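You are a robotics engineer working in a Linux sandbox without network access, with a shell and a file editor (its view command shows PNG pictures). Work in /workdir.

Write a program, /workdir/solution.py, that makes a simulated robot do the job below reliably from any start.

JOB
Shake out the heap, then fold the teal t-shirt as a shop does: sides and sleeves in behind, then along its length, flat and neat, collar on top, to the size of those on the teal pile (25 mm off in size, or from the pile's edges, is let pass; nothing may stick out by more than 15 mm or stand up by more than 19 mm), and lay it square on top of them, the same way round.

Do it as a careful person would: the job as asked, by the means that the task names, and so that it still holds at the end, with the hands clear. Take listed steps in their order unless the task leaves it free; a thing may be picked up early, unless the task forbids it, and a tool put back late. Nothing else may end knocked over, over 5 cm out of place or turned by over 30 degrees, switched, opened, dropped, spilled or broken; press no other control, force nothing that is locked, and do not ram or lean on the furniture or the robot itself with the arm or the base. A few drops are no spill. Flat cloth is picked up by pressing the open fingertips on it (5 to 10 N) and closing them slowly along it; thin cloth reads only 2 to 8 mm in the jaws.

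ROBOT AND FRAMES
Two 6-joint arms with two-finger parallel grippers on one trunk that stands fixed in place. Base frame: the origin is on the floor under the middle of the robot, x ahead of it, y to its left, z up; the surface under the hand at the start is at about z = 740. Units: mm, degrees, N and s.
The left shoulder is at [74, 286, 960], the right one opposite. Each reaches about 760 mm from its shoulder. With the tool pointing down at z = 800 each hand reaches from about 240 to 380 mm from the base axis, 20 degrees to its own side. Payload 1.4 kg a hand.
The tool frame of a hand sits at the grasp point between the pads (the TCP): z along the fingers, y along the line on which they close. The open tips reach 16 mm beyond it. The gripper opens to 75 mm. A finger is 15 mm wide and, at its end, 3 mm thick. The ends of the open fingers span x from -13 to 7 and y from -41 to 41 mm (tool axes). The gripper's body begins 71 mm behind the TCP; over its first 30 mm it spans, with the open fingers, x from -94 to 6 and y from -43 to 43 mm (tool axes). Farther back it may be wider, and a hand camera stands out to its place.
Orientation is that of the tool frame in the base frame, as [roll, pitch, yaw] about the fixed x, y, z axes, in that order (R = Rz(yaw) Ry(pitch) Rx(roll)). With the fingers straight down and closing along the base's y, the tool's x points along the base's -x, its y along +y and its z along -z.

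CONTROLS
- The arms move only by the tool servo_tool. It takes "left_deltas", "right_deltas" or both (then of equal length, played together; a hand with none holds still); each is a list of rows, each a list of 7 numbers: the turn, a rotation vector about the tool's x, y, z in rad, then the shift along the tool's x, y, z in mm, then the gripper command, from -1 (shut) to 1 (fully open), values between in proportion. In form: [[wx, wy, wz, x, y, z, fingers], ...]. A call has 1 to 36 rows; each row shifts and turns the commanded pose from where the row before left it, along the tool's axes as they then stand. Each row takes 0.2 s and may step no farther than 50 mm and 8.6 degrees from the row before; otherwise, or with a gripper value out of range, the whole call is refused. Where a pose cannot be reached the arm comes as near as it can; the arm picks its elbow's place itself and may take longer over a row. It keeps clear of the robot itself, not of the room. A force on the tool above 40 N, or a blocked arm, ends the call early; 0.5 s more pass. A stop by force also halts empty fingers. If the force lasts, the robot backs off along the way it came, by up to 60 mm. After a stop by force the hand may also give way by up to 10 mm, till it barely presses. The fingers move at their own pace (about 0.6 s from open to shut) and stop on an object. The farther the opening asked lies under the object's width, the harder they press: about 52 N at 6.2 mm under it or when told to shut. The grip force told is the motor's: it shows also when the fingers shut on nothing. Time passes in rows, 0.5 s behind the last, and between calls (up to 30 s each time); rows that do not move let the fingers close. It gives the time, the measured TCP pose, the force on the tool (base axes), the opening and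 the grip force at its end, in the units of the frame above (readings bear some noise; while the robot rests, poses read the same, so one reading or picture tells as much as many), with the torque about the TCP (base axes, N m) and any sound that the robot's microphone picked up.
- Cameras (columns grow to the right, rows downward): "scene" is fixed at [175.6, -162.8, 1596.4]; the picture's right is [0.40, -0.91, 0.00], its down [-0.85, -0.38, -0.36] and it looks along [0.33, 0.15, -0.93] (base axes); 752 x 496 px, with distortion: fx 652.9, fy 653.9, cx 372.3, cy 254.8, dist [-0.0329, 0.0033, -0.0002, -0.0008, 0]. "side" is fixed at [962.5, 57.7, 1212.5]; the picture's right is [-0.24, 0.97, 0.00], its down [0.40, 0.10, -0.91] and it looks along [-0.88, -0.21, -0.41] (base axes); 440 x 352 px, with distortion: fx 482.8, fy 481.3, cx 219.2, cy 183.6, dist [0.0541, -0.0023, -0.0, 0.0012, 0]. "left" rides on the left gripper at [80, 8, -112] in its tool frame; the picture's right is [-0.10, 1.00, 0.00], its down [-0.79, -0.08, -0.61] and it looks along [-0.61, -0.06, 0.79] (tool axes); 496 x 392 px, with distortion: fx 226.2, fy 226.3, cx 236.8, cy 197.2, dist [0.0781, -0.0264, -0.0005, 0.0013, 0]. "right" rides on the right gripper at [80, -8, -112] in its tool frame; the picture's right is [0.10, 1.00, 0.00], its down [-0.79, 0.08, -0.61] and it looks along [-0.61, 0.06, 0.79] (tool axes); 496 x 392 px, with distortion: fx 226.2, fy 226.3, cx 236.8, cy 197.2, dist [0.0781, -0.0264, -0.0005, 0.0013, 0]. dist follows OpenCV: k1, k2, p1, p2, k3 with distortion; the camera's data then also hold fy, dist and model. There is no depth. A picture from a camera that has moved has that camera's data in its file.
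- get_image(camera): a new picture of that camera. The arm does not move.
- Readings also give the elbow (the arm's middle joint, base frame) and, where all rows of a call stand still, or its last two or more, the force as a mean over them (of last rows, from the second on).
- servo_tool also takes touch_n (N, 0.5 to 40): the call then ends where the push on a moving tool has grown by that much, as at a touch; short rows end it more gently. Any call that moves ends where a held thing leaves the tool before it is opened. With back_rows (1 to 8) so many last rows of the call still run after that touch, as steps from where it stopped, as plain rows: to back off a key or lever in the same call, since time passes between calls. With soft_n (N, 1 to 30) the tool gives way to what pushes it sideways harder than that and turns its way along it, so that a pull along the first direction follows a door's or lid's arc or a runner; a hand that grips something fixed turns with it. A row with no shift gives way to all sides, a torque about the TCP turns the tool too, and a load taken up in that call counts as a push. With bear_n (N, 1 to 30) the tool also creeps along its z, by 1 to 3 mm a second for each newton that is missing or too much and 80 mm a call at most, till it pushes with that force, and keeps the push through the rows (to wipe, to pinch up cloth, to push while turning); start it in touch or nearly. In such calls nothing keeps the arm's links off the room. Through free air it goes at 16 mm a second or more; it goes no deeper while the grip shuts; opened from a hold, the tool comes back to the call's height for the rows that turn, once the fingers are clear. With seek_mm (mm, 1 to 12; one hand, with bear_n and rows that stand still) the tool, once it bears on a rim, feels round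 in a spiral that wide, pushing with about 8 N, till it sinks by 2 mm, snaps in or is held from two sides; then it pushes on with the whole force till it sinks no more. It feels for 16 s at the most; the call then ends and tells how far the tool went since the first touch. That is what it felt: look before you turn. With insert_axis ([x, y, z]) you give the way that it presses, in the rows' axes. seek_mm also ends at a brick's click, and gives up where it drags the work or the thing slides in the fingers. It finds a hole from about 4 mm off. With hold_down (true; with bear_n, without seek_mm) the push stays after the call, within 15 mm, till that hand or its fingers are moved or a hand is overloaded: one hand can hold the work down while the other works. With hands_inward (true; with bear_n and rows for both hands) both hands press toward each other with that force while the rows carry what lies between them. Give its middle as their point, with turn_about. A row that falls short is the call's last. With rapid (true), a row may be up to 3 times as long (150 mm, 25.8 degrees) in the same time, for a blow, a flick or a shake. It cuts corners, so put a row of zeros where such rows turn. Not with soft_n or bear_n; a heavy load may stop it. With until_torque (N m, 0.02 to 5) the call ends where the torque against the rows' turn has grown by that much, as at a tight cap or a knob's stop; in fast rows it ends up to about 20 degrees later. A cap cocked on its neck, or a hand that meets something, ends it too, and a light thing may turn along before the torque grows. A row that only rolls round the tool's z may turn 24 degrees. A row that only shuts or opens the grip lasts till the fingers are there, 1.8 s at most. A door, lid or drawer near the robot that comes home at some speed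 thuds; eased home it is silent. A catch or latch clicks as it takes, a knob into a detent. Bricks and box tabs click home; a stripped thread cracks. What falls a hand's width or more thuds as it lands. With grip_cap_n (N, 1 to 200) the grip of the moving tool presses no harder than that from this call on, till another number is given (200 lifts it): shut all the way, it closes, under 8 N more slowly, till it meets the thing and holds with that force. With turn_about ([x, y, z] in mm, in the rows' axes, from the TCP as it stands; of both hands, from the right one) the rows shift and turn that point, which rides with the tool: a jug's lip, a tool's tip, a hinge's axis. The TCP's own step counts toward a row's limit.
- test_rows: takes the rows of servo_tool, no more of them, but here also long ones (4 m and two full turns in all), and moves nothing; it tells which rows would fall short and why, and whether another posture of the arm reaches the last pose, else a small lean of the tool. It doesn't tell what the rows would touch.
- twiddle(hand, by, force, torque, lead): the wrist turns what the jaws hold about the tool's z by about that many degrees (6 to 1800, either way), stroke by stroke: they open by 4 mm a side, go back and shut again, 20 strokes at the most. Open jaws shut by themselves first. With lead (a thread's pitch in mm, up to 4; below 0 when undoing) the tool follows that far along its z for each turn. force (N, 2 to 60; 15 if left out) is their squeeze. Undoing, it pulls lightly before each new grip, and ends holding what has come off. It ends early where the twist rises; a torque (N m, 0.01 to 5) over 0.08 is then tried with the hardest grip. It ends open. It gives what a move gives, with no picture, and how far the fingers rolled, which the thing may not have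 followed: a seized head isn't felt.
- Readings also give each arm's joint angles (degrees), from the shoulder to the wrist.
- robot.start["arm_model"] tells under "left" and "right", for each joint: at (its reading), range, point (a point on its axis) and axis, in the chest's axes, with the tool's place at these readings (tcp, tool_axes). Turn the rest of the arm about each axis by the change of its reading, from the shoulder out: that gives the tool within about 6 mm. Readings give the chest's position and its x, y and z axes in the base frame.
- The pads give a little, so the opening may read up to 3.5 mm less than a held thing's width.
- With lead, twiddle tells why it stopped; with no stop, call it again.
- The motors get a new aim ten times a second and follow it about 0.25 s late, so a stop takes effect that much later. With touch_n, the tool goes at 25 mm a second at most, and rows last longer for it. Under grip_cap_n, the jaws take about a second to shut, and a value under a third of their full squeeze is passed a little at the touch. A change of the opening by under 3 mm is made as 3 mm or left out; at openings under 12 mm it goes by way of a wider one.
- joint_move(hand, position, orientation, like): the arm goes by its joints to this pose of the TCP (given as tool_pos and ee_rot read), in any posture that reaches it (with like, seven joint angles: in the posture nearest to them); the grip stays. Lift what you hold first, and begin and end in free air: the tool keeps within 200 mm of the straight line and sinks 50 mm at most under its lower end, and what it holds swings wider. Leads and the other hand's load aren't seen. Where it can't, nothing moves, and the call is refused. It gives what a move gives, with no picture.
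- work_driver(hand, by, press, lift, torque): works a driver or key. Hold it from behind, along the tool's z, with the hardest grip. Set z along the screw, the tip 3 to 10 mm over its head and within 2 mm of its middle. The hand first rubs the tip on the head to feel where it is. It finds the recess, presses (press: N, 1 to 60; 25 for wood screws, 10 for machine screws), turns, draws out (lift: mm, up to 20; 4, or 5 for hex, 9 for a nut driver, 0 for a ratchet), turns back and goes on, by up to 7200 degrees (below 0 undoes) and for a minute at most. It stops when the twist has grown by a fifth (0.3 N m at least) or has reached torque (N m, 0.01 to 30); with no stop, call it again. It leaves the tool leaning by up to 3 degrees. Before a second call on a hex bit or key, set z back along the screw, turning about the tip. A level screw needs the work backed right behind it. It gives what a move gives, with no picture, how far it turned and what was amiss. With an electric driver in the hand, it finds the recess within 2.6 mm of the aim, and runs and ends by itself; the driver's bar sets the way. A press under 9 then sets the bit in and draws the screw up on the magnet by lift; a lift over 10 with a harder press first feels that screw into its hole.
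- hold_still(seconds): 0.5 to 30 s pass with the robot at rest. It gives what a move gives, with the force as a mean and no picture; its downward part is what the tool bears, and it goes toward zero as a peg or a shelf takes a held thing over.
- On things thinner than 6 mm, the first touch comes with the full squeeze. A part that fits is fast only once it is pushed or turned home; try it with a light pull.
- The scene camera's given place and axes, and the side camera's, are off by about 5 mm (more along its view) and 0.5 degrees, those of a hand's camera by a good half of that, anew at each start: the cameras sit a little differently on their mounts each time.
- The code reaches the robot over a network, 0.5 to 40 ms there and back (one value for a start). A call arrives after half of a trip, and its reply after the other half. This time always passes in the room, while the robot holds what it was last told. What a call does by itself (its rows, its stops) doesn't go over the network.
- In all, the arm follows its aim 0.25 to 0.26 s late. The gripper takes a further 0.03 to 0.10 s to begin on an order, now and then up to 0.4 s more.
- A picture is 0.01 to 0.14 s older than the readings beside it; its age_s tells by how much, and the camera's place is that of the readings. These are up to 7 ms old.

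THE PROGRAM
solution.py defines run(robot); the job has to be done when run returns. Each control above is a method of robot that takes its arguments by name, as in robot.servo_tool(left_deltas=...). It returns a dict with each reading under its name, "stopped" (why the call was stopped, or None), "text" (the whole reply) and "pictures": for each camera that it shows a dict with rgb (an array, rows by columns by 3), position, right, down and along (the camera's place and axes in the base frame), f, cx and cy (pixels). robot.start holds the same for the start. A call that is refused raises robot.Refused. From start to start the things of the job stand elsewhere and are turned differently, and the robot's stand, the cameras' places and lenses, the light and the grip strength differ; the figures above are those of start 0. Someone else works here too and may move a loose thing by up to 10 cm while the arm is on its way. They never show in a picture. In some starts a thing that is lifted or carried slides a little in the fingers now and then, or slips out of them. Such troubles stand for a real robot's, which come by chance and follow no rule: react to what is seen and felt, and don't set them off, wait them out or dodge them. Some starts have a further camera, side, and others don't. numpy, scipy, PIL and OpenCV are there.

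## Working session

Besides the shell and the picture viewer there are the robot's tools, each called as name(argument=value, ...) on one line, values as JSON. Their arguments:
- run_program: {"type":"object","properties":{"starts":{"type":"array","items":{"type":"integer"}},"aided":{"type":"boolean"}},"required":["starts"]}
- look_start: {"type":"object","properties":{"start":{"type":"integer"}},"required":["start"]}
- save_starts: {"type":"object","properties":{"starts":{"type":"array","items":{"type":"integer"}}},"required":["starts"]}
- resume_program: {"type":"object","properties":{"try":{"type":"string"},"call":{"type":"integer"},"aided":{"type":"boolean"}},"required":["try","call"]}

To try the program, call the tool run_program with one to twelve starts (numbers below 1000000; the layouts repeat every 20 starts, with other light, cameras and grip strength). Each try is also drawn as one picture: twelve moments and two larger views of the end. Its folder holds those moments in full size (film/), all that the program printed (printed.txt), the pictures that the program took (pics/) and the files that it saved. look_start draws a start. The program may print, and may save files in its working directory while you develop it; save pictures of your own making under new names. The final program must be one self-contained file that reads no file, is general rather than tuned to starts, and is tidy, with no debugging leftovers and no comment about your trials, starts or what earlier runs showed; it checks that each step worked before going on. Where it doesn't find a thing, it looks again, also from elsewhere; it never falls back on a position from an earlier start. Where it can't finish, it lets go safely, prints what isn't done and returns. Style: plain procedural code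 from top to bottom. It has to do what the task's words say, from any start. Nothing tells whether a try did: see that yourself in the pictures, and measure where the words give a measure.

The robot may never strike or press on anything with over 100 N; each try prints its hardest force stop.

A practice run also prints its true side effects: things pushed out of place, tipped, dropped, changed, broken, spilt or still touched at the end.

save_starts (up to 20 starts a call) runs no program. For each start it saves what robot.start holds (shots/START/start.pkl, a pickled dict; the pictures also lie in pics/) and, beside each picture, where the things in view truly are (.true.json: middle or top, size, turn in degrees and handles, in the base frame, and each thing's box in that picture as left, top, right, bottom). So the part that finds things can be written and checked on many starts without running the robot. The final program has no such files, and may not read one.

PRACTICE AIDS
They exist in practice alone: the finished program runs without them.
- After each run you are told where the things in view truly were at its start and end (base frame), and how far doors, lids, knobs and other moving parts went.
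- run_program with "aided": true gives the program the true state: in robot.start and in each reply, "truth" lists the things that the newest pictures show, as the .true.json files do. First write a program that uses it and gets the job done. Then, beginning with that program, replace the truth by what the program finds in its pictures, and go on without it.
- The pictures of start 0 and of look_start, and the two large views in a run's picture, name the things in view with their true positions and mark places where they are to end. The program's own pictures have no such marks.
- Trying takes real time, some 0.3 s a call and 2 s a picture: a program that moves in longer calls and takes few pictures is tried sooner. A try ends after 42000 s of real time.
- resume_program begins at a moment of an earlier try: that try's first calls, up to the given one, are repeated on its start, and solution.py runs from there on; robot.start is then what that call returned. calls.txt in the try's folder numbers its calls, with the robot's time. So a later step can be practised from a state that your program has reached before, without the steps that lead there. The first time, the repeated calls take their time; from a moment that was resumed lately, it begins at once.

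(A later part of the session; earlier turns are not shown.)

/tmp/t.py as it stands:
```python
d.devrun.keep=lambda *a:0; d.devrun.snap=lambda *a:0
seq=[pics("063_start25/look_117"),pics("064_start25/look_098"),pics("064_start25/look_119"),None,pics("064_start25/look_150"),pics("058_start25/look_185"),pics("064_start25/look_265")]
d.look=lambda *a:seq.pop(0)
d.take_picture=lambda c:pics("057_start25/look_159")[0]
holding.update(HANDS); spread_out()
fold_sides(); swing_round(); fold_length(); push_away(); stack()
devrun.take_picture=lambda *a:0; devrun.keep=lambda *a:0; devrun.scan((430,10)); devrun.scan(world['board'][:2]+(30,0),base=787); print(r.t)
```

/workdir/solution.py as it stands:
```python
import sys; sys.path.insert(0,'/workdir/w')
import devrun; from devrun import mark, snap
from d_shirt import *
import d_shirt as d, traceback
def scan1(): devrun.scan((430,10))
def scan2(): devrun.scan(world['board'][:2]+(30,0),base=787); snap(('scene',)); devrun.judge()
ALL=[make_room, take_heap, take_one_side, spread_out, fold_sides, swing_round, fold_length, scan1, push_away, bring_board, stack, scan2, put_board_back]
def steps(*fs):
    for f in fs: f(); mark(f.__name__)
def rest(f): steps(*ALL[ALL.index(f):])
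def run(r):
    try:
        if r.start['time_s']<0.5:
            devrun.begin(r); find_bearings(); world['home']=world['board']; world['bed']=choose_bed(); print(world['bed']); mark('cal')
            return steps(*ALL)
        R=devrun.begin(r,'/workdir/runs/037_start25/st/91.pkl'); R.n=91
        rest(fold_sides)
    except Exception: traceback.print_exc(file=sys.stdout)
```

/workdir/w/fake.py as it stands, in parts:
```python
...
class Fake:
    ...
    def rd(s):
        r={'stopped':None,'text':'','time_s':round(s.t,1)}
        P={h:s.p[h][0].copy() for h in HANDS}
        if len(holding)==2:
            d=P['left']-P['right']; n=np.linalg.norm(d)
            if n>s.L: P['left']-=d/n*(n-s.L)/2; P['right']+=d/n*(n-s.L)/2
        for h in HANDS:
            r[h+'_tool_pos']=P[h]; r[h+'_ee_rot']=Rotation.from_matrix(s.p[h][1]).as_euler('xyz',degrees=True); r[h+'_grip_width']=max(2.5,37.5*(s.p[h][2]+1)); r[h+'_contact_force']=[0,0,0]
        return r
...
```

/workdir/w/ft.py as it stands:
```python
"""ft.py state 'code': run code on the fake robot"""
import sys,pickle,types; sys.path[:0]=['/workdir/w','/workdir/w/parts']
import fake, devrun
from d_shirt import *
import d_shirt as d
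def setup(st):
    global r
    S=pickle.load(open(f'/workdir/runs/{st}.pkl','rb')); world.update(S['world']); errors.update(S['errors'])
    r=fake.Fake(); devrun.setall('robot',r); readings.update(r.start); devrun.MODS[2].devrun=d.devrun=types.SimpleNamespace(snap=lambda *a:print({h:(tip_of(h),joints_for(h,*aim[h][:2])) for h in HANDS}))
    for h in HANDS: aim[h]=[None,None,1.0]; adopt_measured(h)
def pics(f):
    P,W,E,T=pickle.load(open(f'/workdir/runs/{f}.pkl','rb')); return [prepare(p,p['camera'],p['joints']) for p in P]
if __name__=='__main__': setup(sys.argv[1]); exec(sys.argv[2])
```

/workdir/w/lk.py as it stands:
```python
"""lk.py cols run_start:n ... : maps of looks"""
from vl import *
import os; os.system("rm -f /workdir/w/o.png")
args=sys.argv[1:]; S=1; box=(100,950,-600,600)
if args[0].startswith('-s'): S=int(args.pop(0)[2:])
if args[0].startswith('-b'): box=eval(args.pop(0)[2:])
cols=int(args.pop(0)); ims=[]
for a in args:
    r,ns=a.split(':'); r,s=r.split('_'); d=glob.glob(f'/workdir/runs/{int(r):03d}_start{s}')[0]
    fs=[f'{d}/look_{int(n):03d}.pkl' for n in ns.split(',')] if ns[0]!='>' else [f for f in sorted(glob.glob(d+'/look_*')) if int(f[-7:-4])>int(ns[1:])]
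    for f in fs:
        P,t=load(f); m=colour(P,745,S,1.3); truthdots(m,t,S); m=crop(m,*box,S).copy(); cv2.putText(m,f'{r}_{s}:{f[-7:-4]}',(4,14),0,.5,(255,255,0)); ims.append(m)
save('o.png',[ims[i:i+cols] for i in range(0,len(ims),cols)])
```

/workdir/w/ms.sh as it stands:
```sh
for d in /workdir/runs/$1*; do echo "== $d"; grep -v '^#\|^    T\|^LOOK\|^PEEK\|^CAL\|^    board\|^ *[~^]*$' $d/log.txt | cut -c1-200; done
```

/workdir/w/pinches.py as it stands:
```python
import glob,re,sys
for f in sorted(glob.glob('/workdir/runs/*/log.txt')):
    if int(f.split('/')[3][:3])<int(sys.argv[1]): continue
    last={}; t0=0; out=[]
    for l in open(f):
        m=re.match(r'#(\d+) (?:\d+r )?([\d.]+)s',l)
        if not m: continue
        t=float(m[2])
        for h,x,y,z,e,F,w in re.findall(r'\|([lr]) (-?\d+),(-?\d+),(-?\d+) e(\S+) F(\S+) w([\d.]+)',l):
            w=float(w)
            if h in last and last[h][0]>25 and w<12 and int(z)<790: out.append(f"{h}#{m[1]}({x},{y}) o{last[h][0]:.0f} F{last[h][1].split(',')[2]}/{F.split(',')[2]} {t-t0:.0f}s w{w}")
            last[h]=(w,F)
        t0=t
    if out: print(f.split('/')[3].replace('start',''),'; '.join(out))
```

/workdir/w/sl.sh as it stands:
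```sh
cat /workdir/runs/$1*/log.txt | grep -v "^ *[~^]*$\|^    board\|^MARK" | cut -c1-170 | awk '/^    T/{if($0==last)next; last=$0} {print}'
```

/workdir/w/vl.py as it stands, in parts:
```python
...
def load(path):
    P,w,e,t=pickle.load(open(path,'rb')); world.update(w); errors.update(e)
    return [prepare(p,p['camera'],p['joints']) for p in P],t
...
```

```bash
cd /workdir; sed -i "s/max(2.5,37.5/max(3.0,37.5/; s/r\[h+'_contact_force'\]=\[0,0,0\]/r[h+'_contact_force']=[0,0,max(0,755-P[h][2])*.3]/" w/fake.py; python3 w/ft.py 064_start25/st/135 "$(cat /tmp/t.py)" 2>&1 | tail -22; for d in $(ls shots | sort -n); do echo -n "$d:$(ls shots/$d/pics | grep -c 'side.png') "; done; python3 - <<'EOF'
import json,glob
for s in range(20,40):
    T={}
    for f in glob.glob(f'/workdir/shots/{s}/pics/*.true.json'):
        J=json.load(open(f)); J=J if isinstance(J,list) else J.get('things',J)
        for t in J: T[t['name']]=t
    b=T.get('shirt board',{}); t=T.get('teal t-shirt',{})
    print(s,b.get('centre'),b.get('yaw',0)+90,t.get('centre'),t.get('size'),t.get('lies_open'),[k for k in T if k not in('shirt board','teal t-shirt')])
EOF
```

```text
print 0.0
flat True cuff [-340.  -480.8]
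lay 795 45 642.0268033696123
lay 280 545 642.0268033696123
inspect [684.2 244.5  -1. ] 1.0 [662.4 242.5   3.4] 1.0
print 0.2711598746081505
flat True cuff [-343.7 -494.9]
lay 795 45 642.0268700666159
lay 280 545 642.0268700666159
inspect [685.1 259.3   1.1] 1.0 [694.9 242.3   0.7] 1.0
print 0.0
flat True cuff [-346.7 -478.3]
strip [706.2 262.9  -0.1] [ 167. -100.] [ 152. -500.]
end [897.   27.5 -88.3] 0.8823529411764706
end [791.9 199.1 -55.7] 0.8571428571428571
lane 130.0 {'left': -647.0, 'right': -649.5} [896.5  39.9 -87.1] [792.8 197.7 -57. ] 280.0
hem [701.6 116.1 -85. ] 0.7532467532467533 -72.74493506646158
packet [287.8  61.7   7.9] (354.30107747706444, 277.0) [288.6 356.6] 0.3819662047290255
grips {'left': array([ 34. , 108.5, 724. ]), 'right': array([  34. , -108.5,  724. ])}
packet [605.9  -1.3  12. ] (351.5050199488493, 278.5) [306.5 373.5] -12.407418527400745
grips {'left': array([ 34. , 109.2, 724. ]), 'right': array([  34. , -109.3,  724. ])}
176.3
0:1 1:1 2:1 3:1 4:1 5:1 6:1 7:1 8:1 9:1 10:1 11:1 12:1 13:1 14:1 15:1 16:1 17:1 18:1 19:1 20 None 90 None None None []
21 None 90 None None None []
22 None 90 None None None []
23 None 90 None None None []
24 None 90 None None None []
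25 None 90 None None None []
26 None 90 None None None []
27 None 90 None None None []
28 None 90 None None None []
29 None 90 None None None []
30 None 90 None None None []
31 None 90 None None None []
32 None 90 None None None []
33 None 90 None None None []
34 None 90 None None None []
35 None 90 None None None []
36 None 90 None None None []
37 None 90 None None None []
38 None 90 None None None []
39 None 90 None None None []
```

```bash
cd /workdir; python3 - <<'EOF'
import json,glob
for s in range(0,20):
    T={}
    for f in glob.glob(f'/workdir/shots/{s}/pics/*.true.json'):
        J=json.load(open(f)); J=J if isinstance(J,list) else J.get('things',J)
        for t in J: T[t['name']]=t
    b=T.get('shirt board',{}); t=T.get('teal t-shirt',{})
    print(s,b.get('centre'),round(b.get('yaw',0)+90),t.get('centre'),t.get('size'),t.get('lies_open'),[k for k in T if k not in('shirt board','teal t-shirt')])
print(json.dumps(T,indent=0)[:2500].replace('\n',' '))
EOF
python3 w/mk.py 064_start25 135 'rest(swing_round)'
```

```text
0 [362.0, -517.0, 744.0] -14 [497.0, -159.0, 784.0] None 0.12 ['folded teal t-shirt']
1 [364.0, -506.0, 744.0] -9 [451.0, -127.0, 784.0] None 0.12 ['folded teal t-shirt']
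2 None 90 [505.0, -103.0, 784.0] None 0.12 ['smoked cupboard door']
3 [400.0, -475.0, 744.0] 2 [503.0, -74.0, 784.0] None 0.12 ['folded teal t-shirt', 'smoked cupboard door']
4 None 90 [514.0, -155.0, 784.0] None 0.12 ['smoked cupboard door']
5 None 90 [487.0, -131.0, 784.0] None 0.12 []
6 [435.0, -491.0, 744.0] 4 [518.0, -56.0, 784.0] None 0.12 ['folded teal t-shirt']
7 [334.0, -582.0, 744.0] 1 [452.0, -151.0, 784.0] None 0.12 ['folded teal t-shirt']
8 None 90 [458.0, -81.0, 784.0] None 0.12 ['folded teal t-shirt']
9 None 90 [493.0, -118.0, 784.0] None 0.12 []
10 None 90 [538.0, 20.0, 784.0] None 0.12 []
11 [454.0, -517.0, 744.0] -2 [533.0, -44.0, 784.0] None 0.12 ['folded teal t-shirt', 'smoked cupboard door']
12 [545.0, -380.0, 744.0] 13 [468.0, 49.0, 784.0] None 0.12 ['folded teal t-shirt']
13 [578.0, -345.0, 744.0] 17 [526.0, 46.0, 784.0] None 0.12 ['folded teal t-shirt']
14 [519.0, -381.0, 744.0] 10 [478.0, 39.0, 784.0] None 0.12 ['folded teal t-shirt']
15 None 90 [462.0, -71.0, 784.0] None 0.12 ['folded teal t-shirt']
16 None 90 [531.0, -40.0, 784.0] None 0.12 ['smoked cupboard door']
17 [418.0, -531.0, 744.0] 5 [477.0, -121.0, 784.0] None 0.12 ['folded teal t-shirt']
18 None 90 [512.0, 26.0, 784.0] None 0.12 []
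19 None 90 [534.0, 63.0, 784.0] None 0.12 []
{ "teal t-shirt": { "name": "teal t-shirt", "centre": [ 534.0, 63.0, 784.0 ], "corners": [ [ 584.0, 167.0, 743.0 ], [ 378.0, 96.0, 747.0 ], [ 488.0, -59.0, 750.0 ], [ 622.0, 17.0, 801.0 ] ], "top_z": 884.0, "own_corners": [ [ 506.0, 153.0, 744.0 ], [ 555.0, 57.0, 742.0 ], [ 394.0, 115.0, 752.0 ], [ 578.0, 143.0, 741.0 ] ], "lies_open": 0.12, "neck": [ 527.0, -51.0, 745.0 ], "box": [ 19, 168, 133, 308 ] } }
```

run_program(starts=[46,58], aided=true)

```text
start 46: the program ran to its end; ended at 154 s after 110 calls; force stops 0; side effects: shirt board was pushed out of place; shop shirt is still touched; picture: runs/067_start46/film.png
truly, at the start (base frame, mm): teal t-shirt middle [518.0, -56.0, 784.0], its own corners (two of the hem, then the upper outer ends) [[507.0, 37.0, 744.0], [537.0, -67.0, 742.0], [390.0, 19.0, 752.0], [576.0, 14.0, 741.0]], the middle of its top edge [491.0, -167.0, 745.0], 12% lying open; smoked cupboard door middle [-99.0, 448.0, 1228.0], turned to 0.0 degrees (shut 0.0, open 110.0)
truly, at the end (base frame, mm): teal t-shirt middle [298.0, -57.0, 1104.0], its own corners (two of the hem, then the upper outer ends) [[286.0, 287.0, 947.0], [295.0, 287.0, 1241.0], [285.0, -234.0, 1105.0], [293.0, -200.0, 813.0]], the middle of its top edge [291.0, -353.0, 1139.0], 15% lying open; smoked cupboard door middle [-99.0, 448.0, 1228.0], turned to -0.0 degrees (shut 0.0, open 110.0)
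truly, parts that move: smoked cupboard door turns from 0 (shut) to 110 (open) degrees: 0 at the start, 0 to 0 on the way, -0 at the end

start 58: the program ran to its end; ended at 278 s after 194 calls; force stops 0; side effects: shirt board was pushed out of place; picture: runs/067_start58/film.png
truly, at the start (base frame, mm): teal t-shirt middle [512.0, 26.0, 784.0], its own corners (two of the hem, then the upper outer ends) [[488.0, 117.0, 744.0], [533.0, 19.0, 742.0], [375.0, 83.0, 752.0], [559.0, 105.0, 741.0]], the middle of its top edge [501.0, -87.0, 745.0], 12% lying open; folded teal t-shirt middle [504.0, -418.0, 777.0], turned -70.0 degrees; folded teal t-shirt middle [511.0, -421.0, 758.0], turned -72.0 degrees; shirt board middle [513.0, -420.0, 744.0], turned -71.0 degrees
truly, at the end (base frame, mm): teal t-shirt middle [516.0, 72.0, 749.0], its own corners (two of the hem, then the upper outer ends) [[715.0, 335.0, 751.0], [837.0, 160.0, 747.0], [354.0, 50.0, 750.0], [409.0, 38.0, 756.0]], the middle of its top edge [246.0, -11.0, 742.0], 50% lying open
truly, parts that move: smoked cupboard door turns from 0 (shut) to 110 (open) degrees: 0 at the start, 0 to 0 on the way, 0 at the end
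```

```bash
cd /workdir; sh w/ms.sh 067 | cut -c1-220; python3 w/pinches.py 67; python3 w/lk.py -s1 4 '67_46:>85' '67_58:>85'
```

```text
== /workdir/runs/067_start46
[445. 290.   0.]
MARK cal 22 06:33:39
room [ 384.  -605.6    0. ] 568.0408284531119
board [ 431.7 -492.5    3.5] goal [ 384.  -605.6    0. ]
MARK make_room 34 06:34:14
MARK take_heap 46 06:35:03
diagonal 764.143058785119
lay 740 75 764.143058785119
lay 270 490 764.143058785119
sleeve [913.2 242.5 -45.1] 0.7425742574257426
MARK take_one_side 81 06:43:20
side 610.1061544169671
side 623.3874322038644
lay 820 100 623.3874322038644
lay 290 620 623.3874322038644
MARK spread_out 94 06:46:16
inspect [704.4 251.1   1.3] 1.0 [719.2 263.9  -0.8] 0.8
print 0.335423197492163
flat True cuff [-348.2 -482.5]
lay 795 45 626.7185441690283
lay 270 545 626.7185441690283
   !! the left forearm leant on something, up to 31 N
Traceback (most recent call last):
  File "solution.py", line 15, in run
    return steps(*ALL)
  File "solution.py", line 9, in steps
    for f in fs: f(); mark(f.__name__)
  File "/workdir/w/parts/d_shirt.py", line 294, in fold_sides
    turn_over(dict(zip(HANDS, spots)), top[2])
  File "/workdir/w/parts/d_shirt.py", line 248, in turn_over
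    lay_away(middle, hold_up(middle, gap(), 560, -65), 545, 795, 45)
  File "/workdir/w/parts/d_shirt.py", line 194, in lay_away
    carry({hand: [(x, lanes[hand], z) for x, z in way] for hand in HANDS}, dict.fromkeys(HANDS, 0), 40, 0.3)
  File "/workdir/w/parts/c_hands.py", line 86, in carry
    sweep(routes, 140)
  File "/workdir/w/parts/a_motion.py", line 176, in sweep
    play({hand: path + path[-1:] * rest for hand, path in poses.items()}, grip)
  File "/workdir/w/parts/a_motion.py", line 155, in play
    raise Trouble(reply["stopped"] or "an arm fell short of its aim")
a_motion.Trouble: stopped in row 5 (left hand): the arm was blocked; the commanded pose is now the measured one
== /workdir/runs/067_start58
[445. 290.   0.]
MARK cal 22 06:33:34
room [ 487.3 -606.9    0. ] 633.6584789453312
board [ 511.1 -418.7   19.1] goal [ 487.3 -606.9    0. ]
board [ 482.4 -588.    15.5] goal [ 487.3 -606.9    0. ]
board [ 484.5 -599.    15.7] goal [ 487.3 -606.9    0. ]
board [ 484.4 -599.2   15.8] goal [ 487.3 -606.9    0. ]
MARK make_room 70 06:35:04
MARK take_heap 82 06:35:54
diagonal 774.8100798530004
lay 740 75 774.8100798530004
lay 270 490 774.8100798530004
sleeve [931.5 263.4 -46.6] 0.9702970297029703
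MARK take_one_side 119 06:45:07
side 602.5732824394672
side 605.835697884674
lay 820 100 605.835697884674
lay 280 620 605.835697884674
MARK spread_out 131 06:47:55
inspect [734.6 260.6  -2.4] 0.7627118644067796 [747.2 265.6  -1.7] 0.6888888888888889
print 0.1786833855799373
flat True cuff [-358.2 -499.9]
lay 795 45 625.1363951518938
lay 270 545 625.1363951518938
inspect [689.9 298.4   2. ] 1.0 [726.6 290.1  -1.5] 0.9333333333333333
print 0.0
flat True cuff [-349.5 -499.1]
strip [667.3 298.2   1.7] [ 125. -100.] [ 117. -500.]
MARK fold_sides 179 06:54:58
MARK swing_round 187 06:57:16
end [873.3 164.8 -75.2] 0.5411764705882353
Traceback (most recent call last):
  File "solution.py", line 15, in run
    return steps(*ALL)
  File "solution.py", line 9, in steps
    for f in fs: f(); mark(f.__name__)
  File "/workdir/w/parts/d_shirt.py", line 357, in fold_length
    chest = find_end(field, CHEST_END, range(-111, -68, 3), (-450, -590))
  File "/workdir/w/parts/d_shirt.py", line 328, in find_end
    raise Trouble("the sides are not folded in neatly")
a_motion.Trouble: the sides are not folded in neatly
067_46 r#46(397,0) o52 F10/11 1s w2.7; l#59(431,-165) o53 F10/8 1s w3.1; r#81(356,-14) o53 F8/7 6s w3.1; l#105(566,224) o56 F8/7 6s w3.1; r#105(568,-352) o56 F8/8 6s w4.7
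067_58 r#82(383,88) o52 F11/9 1s w2.8; l#95(483,-166) o52 F9/8 6s w3.8; r#119(361,38) o52 F9/8 2s w2.9; l#143(596,243) o56 F9/7 6s w3.2; r#143(587,-347) o56 F11/8 6s w4.0; l#165(473,276) o41 F7/6 1s w2.3; r#165(392,-203) o42 F8/8 1s w1.8
```

View /workdir/w/o.png

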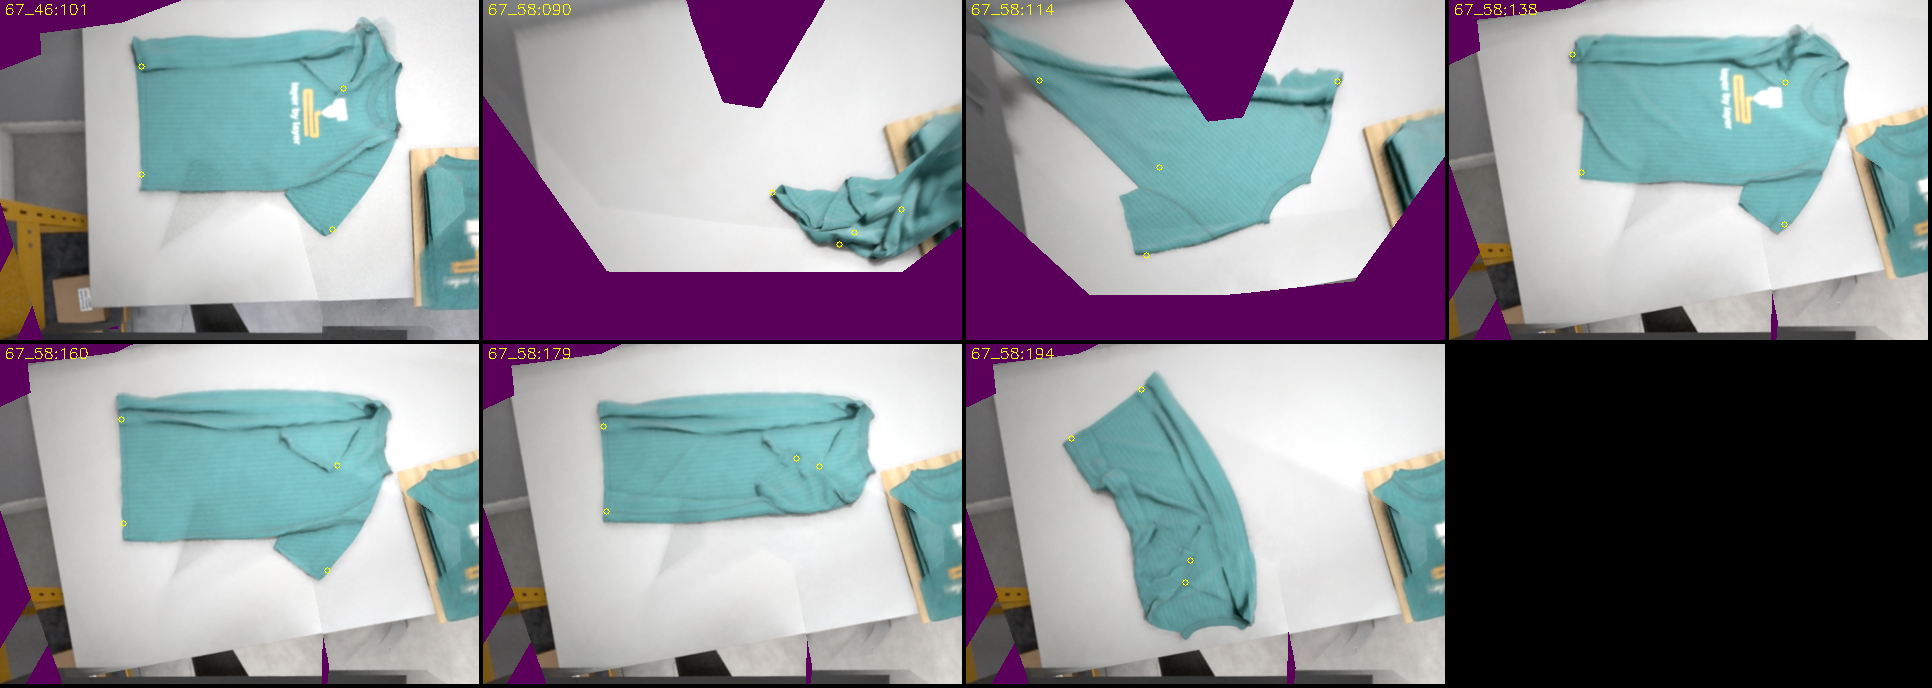

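```bash
cd /workdir; ls runs/067_start46 runs/067_start58 | grep -v pkl; sh w/sl.sh 067_start46 | tail -42 | head -28;  sh w/sl.sh 067_start58 | awk '/^#139/{p=1} p' | head -90; python3 w/lk.py -s2 -b200,900,-450,400 2 '67_58:138,160,179,194'
```

```text
runs/067_start46:
calls.txt
film
film.png
log.txt
pics
printed.txt
snap_069_side.png
snap_071_side.png
snap_089_side.png
snap_091_side.png
solution.py
st

runs/067_start58:
calls.txt
film
film.png
log.txt
pics
printed.txt
snap_106_side.png
snap_108_side.png
snap_126_side.png
snap_128_side.png
snap_148_side.png
snap_150_side.png
solution.py
st
#93 8r 127.0s 3  |l 803,308,950 e2,-3,-9 F3,1,-1 w44.5 |r 805,-333,933 e0,1,-10 F6,-1,0 w44.9
#94 2r 129.5s 10R  |l 343,263,1114 e9,1,3 F2,0,1 w44.5 |r 338,-296,1110 e1,4,-1 F1,-1,2 w44.9
    T [[786, 245, 748], [514, 246, 742], [378, -233, 743], [730, -259, 751]] neck [721, -387, 742] open 0.73 top 785.0
#95 3r 131.8s 9R  |l 471,168,1037 e0,-1,3 F-4,-1,-2 w0.0 |r 353,-117,1100 e2,-2,1 F-0,-0,1 w0.0
#98 4r 135.4s 15R  |l 373,89,1200 e3,-1,-4 F1,-1,0 w0.0 |r 441,-520,1093 e-3,-0,6 F-3,-0,-2 w0.0
#101 3r 137.6s 8R  |l 335,261,1112 e1,-1,1 F0,-1,-0 w0.0 |r 337,-301,1110 e0,-1,-1 F2,1,3 w0.0
LOOK 101
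inspect [704.4 251.1   1.3] 1.0 [719.2 263.9  -0.8] 0.8
print 0.335423197492163
flat True cuff [-348.2 -482.5]
#102 2r 140.0s 7R  |l 556,228,823 e-1,0,-2 F4,-0,0 w56.2 |r 560,-352,828 e1,2,8 F-1,0,0 w56.2
#103 3r 140.9s 2  |l 561,226,782 e4,-1,9 F-3,1,1 w56.2 |r 561,-354,775 e2,-0,8 F1,0,1 w56.2
#104 10r 142.1s 3  |l 561,227,760 e8,-1,25 F0,-0,8 w56.2 |r 562,-353,758 e4,-1,28 F-1,0,8 w56.2
#105 76r 147.6s 1  |l 566,224,761 e12,-5,26 F-1,-0,7 w3.1 |r 568,-352,758 e10,1,28 F-0,0,8 w4.7
#106 33r 150.4s 11R  |l 436,250,1315 e1,-3,-2 F0,-0,-2 w3.1 |r 438,-308,1307 e-2,0,-2 F-1,-1,-5 w4.3
    T [[456, 300, 971], [452, 267, 1270], [419, -259, 1110], [489, -223, 824]] neck [439, -339, 1163] open 0.16 top 1314.0
#107 8r 151.3s 1  |l 438,270,1312 e4,-7,-6 F1,-2,2 w3.1 |r 439,-328,1305 e-1,4,-4 F1,0,0 w4.3
#108 6r 152.0s 1  |l 438,282,1311 e3,-15,-7 F3,-4,4 w3.1 |r 440,-339,1303 e0,13,-6 F-0,3,-3 w4.3
#109 8r 152.7s 1  |l 438,288,1310 e3,-20,-7 F1,-5,0 w3.1 |r 442,-344,1299 e3,18,-10 F2,4,2 w4.3
lay 795 45 626.7185441690283
lay 270 545 626.7185441690283
#110 20r 154.4s 5 stopped in row 5 (left hand): the arm was blocked; the commanded pose is now the measured one |l 277,269,1284 e28,-16,-9 F-1,-1,-1 w3.1 |r 285,-328,1286
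   !! the left forearm leant on something, up to 31 N
    T [[285, 288, 947], [295, 287, 1241], [283, -234, 1105], [290, -201, 813]] neck [292, -353, 1139] open 0.16 top 1294.0
Traceback (most recent call last):
  File "solution.py", line 15, in run
    return steps(*ALL)
  File "solution.py", line 9, in steps
#139 3r 193.0s 7R  |l 585,249,830 e-0,1,7 F-6,-0,1 w56.8 |r 584,-349,838 e4,-0,10 F0,0,0 w56.8
#140 3r 194.0s 2  |l 589,249,782 e4,1,12 F-0,0,1 w56.8 |r 584,-350,785 e4,-2,9 F2,0,2 w56.8
#141 16r 195.6s 3  |l 590,247,760 e8,-0,28 F-2,0,6 w55.9 |r 584,-349,765 e6,-1,28 F1,-1,9 w55.9
#142 7r 196.3s 1  |l 591,246,759 e9,-0,37 F-3,2,9 w55.9 |r 584,-348,765 e6,-1,31 F2,-1,11 w55.9
#143 69r 201.9s 1  |l 596,243,758 e14,-4,36 F-4,-1,7 w3.2 |r 587,-347,765 e9,1,31 F-3,1,8 w4.0
#144 33r 204.9s 12R  |l 443,256,1305 e0,-3,1 F1,0,2 w3.0 |r 428,-312,1331 e-2,-0,-2 F-2,-1,-4 w3.8
    T [[444, 292, 943], [450, 280, 1248], [424, -270, 1104], [480, -233, 822]] neck [442, -353, 1167] open 0.14 top 1314.0
#145 8r 205.8s 1  |l 447,275,1298 e5,-8,-6 F-1,-1,-4 w3.0 |r 428,-332,1330 e-1,6,-3 F-0,1,-2 w3.8
#146 7r 206.6s 1  |l 446,285,1299 e3,-17,-6 F1,-3,3 w3.0 |r 429,-342,1330 e-0,14,-4 F-1,3,-4 w3.8
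lay 795 45 625.1363951518938
lay 270 545 625.1363951518938
#147 18r 208.4s 5  |l 267,275,1286 e5,-14,-2 F1,-0,-4 w3.0 |r 245,-324,1289 e4,8,-10 F0,1,-1 w4.0
    T [[269, 291, 927], [275, 290, 1226], [245, -249, 1093], [261, -223, 812]] neck [252, -367, 1146] open 0.14 top 1299.0
#149 53r 213.3s 20R  |l 782,285,790 e-2,-10,2 F-0,-1,-0 w3.0 |r 778,-343,823 e-0,4,6 F-8,1,1 w3.8
    T [[502, 289, 742], [760, 299, 748], [648, -243, 750], [384, -219, 741]] neck [698, -364, 748] open 0.7 top 796.0
#151 12r 214.5s 1  |l 783,292,792 e-1,-3,4 F-4,0,1 w45.5 |r 780,-344,826 e1,3,9 F4,0,-0 w45.1
#152 15r 216.3s 4  |l 786,293,936 e1,-1,-6 F8,-0,-1 w45.5 |r 776,-347,967 e1,-0,-6 F-4,1,-1 w45.1
#153 3r 218.8s 10R  |l 336,263,1113 e2,2,2 F3,1,2 w45.5 |r 338,-300,1112 e2,-0,1 F2,-0,2 w45.1
#154 2r 221.1s 9R  |l 469,168,1037 e-2,-1,4 F-2,-1,-1 w0.0 |r 350,-116,1102 e-1,-0,2 F0,1,2 w0.0
#157 4r 224.8s 15R  |l 373,86,1201 e3,-4,-4 F0,0,-1 w0.0 |r 443,-521,1091 e-1,-1,4 F-1,1,-0 w0.0
#160 2r 227.1s 8R  |l 335,260,1114 e1,-2,3 F1,-1,2 w0.0 |r 336,-304,1111 e-1,-4,0 F1,0,1 w0.0
LOOK 160
    T [[502, 289, 742], [762, 294, 747], [648, -244, 750], [384, -219, 741]] neck [698, -364, 748] open 0.71 top 795.0
inspect [689.9 298.4   2. ] 1.0 [726.6 290.1  -1.5] 0.9333333333333333
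print 0.0
flat True cuff [-349.5 -499.1]
strip [667.3 298.2   1.7] [ 125. -100.] [ 117. -500.]
#161 3r 229.7s 8R  |l 461,276,832 e4,-0,8 F2,-1,1 w41.2 |r 380,-205,832 e3,0,5 F-0,1,1 w41.6
#162 2r 230.6s 2  |l 461,275,781 e5,-1,9 F0,0,1 w41.2 |r 379,-205,780 e2,0,5 F0,1,-0 w41.6
#163 10r 231.8s 3  |l 461,276,756 e8,-0,16 F-0,-1,6 w41.0 |r 382,-205,760 e7,0,13 F-1,0,7 w41.5
#164 9r 232.5s 1  |l 462,276,755 e9,-0,21 F-2,-0,7 w41.0 |r 382,-205,760 e7,-0,14 F-2,1,8 w41.5
#165 14r 233.6s 1  |l 473,276,756 e19,-1,21 F-0,-0,6 w2.3 |r 392,-203,761 e17,2,15 F-1,-0,8 w1.8
#166 12r 234.6s 2  |l 457,278,761 e6,-1,-1 F2,-2,-2 w2.2 |r 376,-208,764 e6,-1,-1 F2,1,-1 w1.8
    T [[483, 290, 742], [748, 296, 747], [645, -243, 750], [374, -224, 743]] neck [698, -362, 746] open 0.71 top 795.0
#167 41r 238.7s 17  |l 558,280,780 e-1,-2,7 F-4,0,0 w2.2 |r 676,-217,791 e3,-1,9 F-7,-0,1 w1.7
    T [[536, 293, 756], [745, 297, 747], [644, -243, 748], [658, -197, 760]] neck [698, -362, 746] open 0.57 top 795.0
#168 12r 240.1s 1  |l 560,280,779 e2,-2,6 F1,0,0 w44.9 |r 676,-218,790 e3,-1,8 F1,-1,1 w45.4
#169 12r 241.5s 3R  |l 604,282,779 e1,1,7 F-7,2,1 w44.9 |r 696,-222,798 e1,-2,4 F3,0,-2 w45.4
#170 7r 242.2s 1  |l 604,282,779 e1,1,7 F-4,2,1 w44.9 |r 696,-222,798 e1,-2,3 F-0,-0,1 w45.4
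#171 12r 243.8s 5  |l 603,280,943 e1,1,-7 F5,-2,2 w44.9 |r 691,-222,952 e-0,0,-10 F6,-1,1 w45.4
#172 3r 246.2s 9R  |l 335,258,1113 e0,-3,2 F1,-1,1 w44.9 |r 339,-301,1116 e2,-1,5 F0,-0,2 w45.4
#173 2r 248.6s 9R  |l 468,168,1036 e-3,-1,3 F-2,0,0 w0.0 |r 351,-117,1103 e-0,-2,3 F0,-0,1 w0.0
#176 3r 252.2s 15R  |l 373,85,1202 e3,-5,-3 F-1,0,-2 w0.0 |r 443,-522,1093 e-1,-2,6 F-2,1,-1 w0.0
#179 3r 254.6s 8R  |l 334,259,1113 e0,-3,2 F-1,0,-2 w0.0 |r 336,-302,1111 e-1,-2,0 F2,0,2 w0.0
LOOK 179
    T [[533, 291, 753], [744, 297, 747], [645, -243, 748], [666, -185, 756]] neck [699, -362, 746] open 0.57 top 795.0
#180 2r 256.3s 6R  |r 566,-290,840 e5,-1,11 F1,1,1 w30.0
#181 4r 257.2s 2  |r 566,-290,786 e5,-1,9 F-1,-0,0 w30.0
#182 10r 258.2s 2  |r 566,-291,766 e5,-2,15 F0,-0,5 w29.9
#183 78r 264.2s 27  |r 296,165,770 e2,-3,20 F-3,-6,6 w30.1
#184 13r 265.2s 2  |r 296,167,771 e3,-3,21 F-1,-2,5 w30.1
#185 13r 266.1s 2  |r 297,166,774 e1,-2,4 F-1,-2,0 w30.0
#186 15r 267.6s 5  |r 299,162,943 e1,-0,-8 F0,-0,-1 w30.0
#187 2r 269.8s 8R  |r 336,-299,1113 e-1,1,2 F2,-0,2 w30.0
    T [[715, 335, 751], [837, 160, 747], [354, 50, 750], [409, 38, 756]] neck [246, -11, 742] open 0.5 top 795.0
#188 3r 272.2s 9R  |l 469,167,1036 e-2,-2,3 F-4,-2,-2 w0.0 |r 350,-116,1104 e-1,-1,4 F0,-0,1 w0.0
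#191 5r 275.9s 15R  |l 373,85,1202 e4,-5,-3 F0,1,-1 w0.0 |r 442,-523,1094 e-2,-3,6 F-1,0,-1 w0.0
#194 3r 278.1s 8R  |l 336,259,1115 e2,-3,3 F1,0,2 w0.0 |r 336,-303,1112 e-1,-3,1 F1,-1,0 w0.0
LOOK 194
end [873.3 164.8 -75.2] 0.5411764705882353
Traceback (most recent call last):
  File "solution.py", line 15, in run
    return steps(*ALL)
  File "solution.py", line 9, in steps
    for f in fs: f(); mark(f.__name__)
  File "/workdir/w/parts/d_shirt.py", line 357, in fold_length
    chest = find_end(field, CHEST_END, range(-111, -68, 3), (-450, -590))
  File "/workdir/w/parts/d_shirt.py", line 328, in find_end
    raise Trouble("the sides are not folded in neatly")
a_motion.Trouble: the sides are not folded in neatly
```

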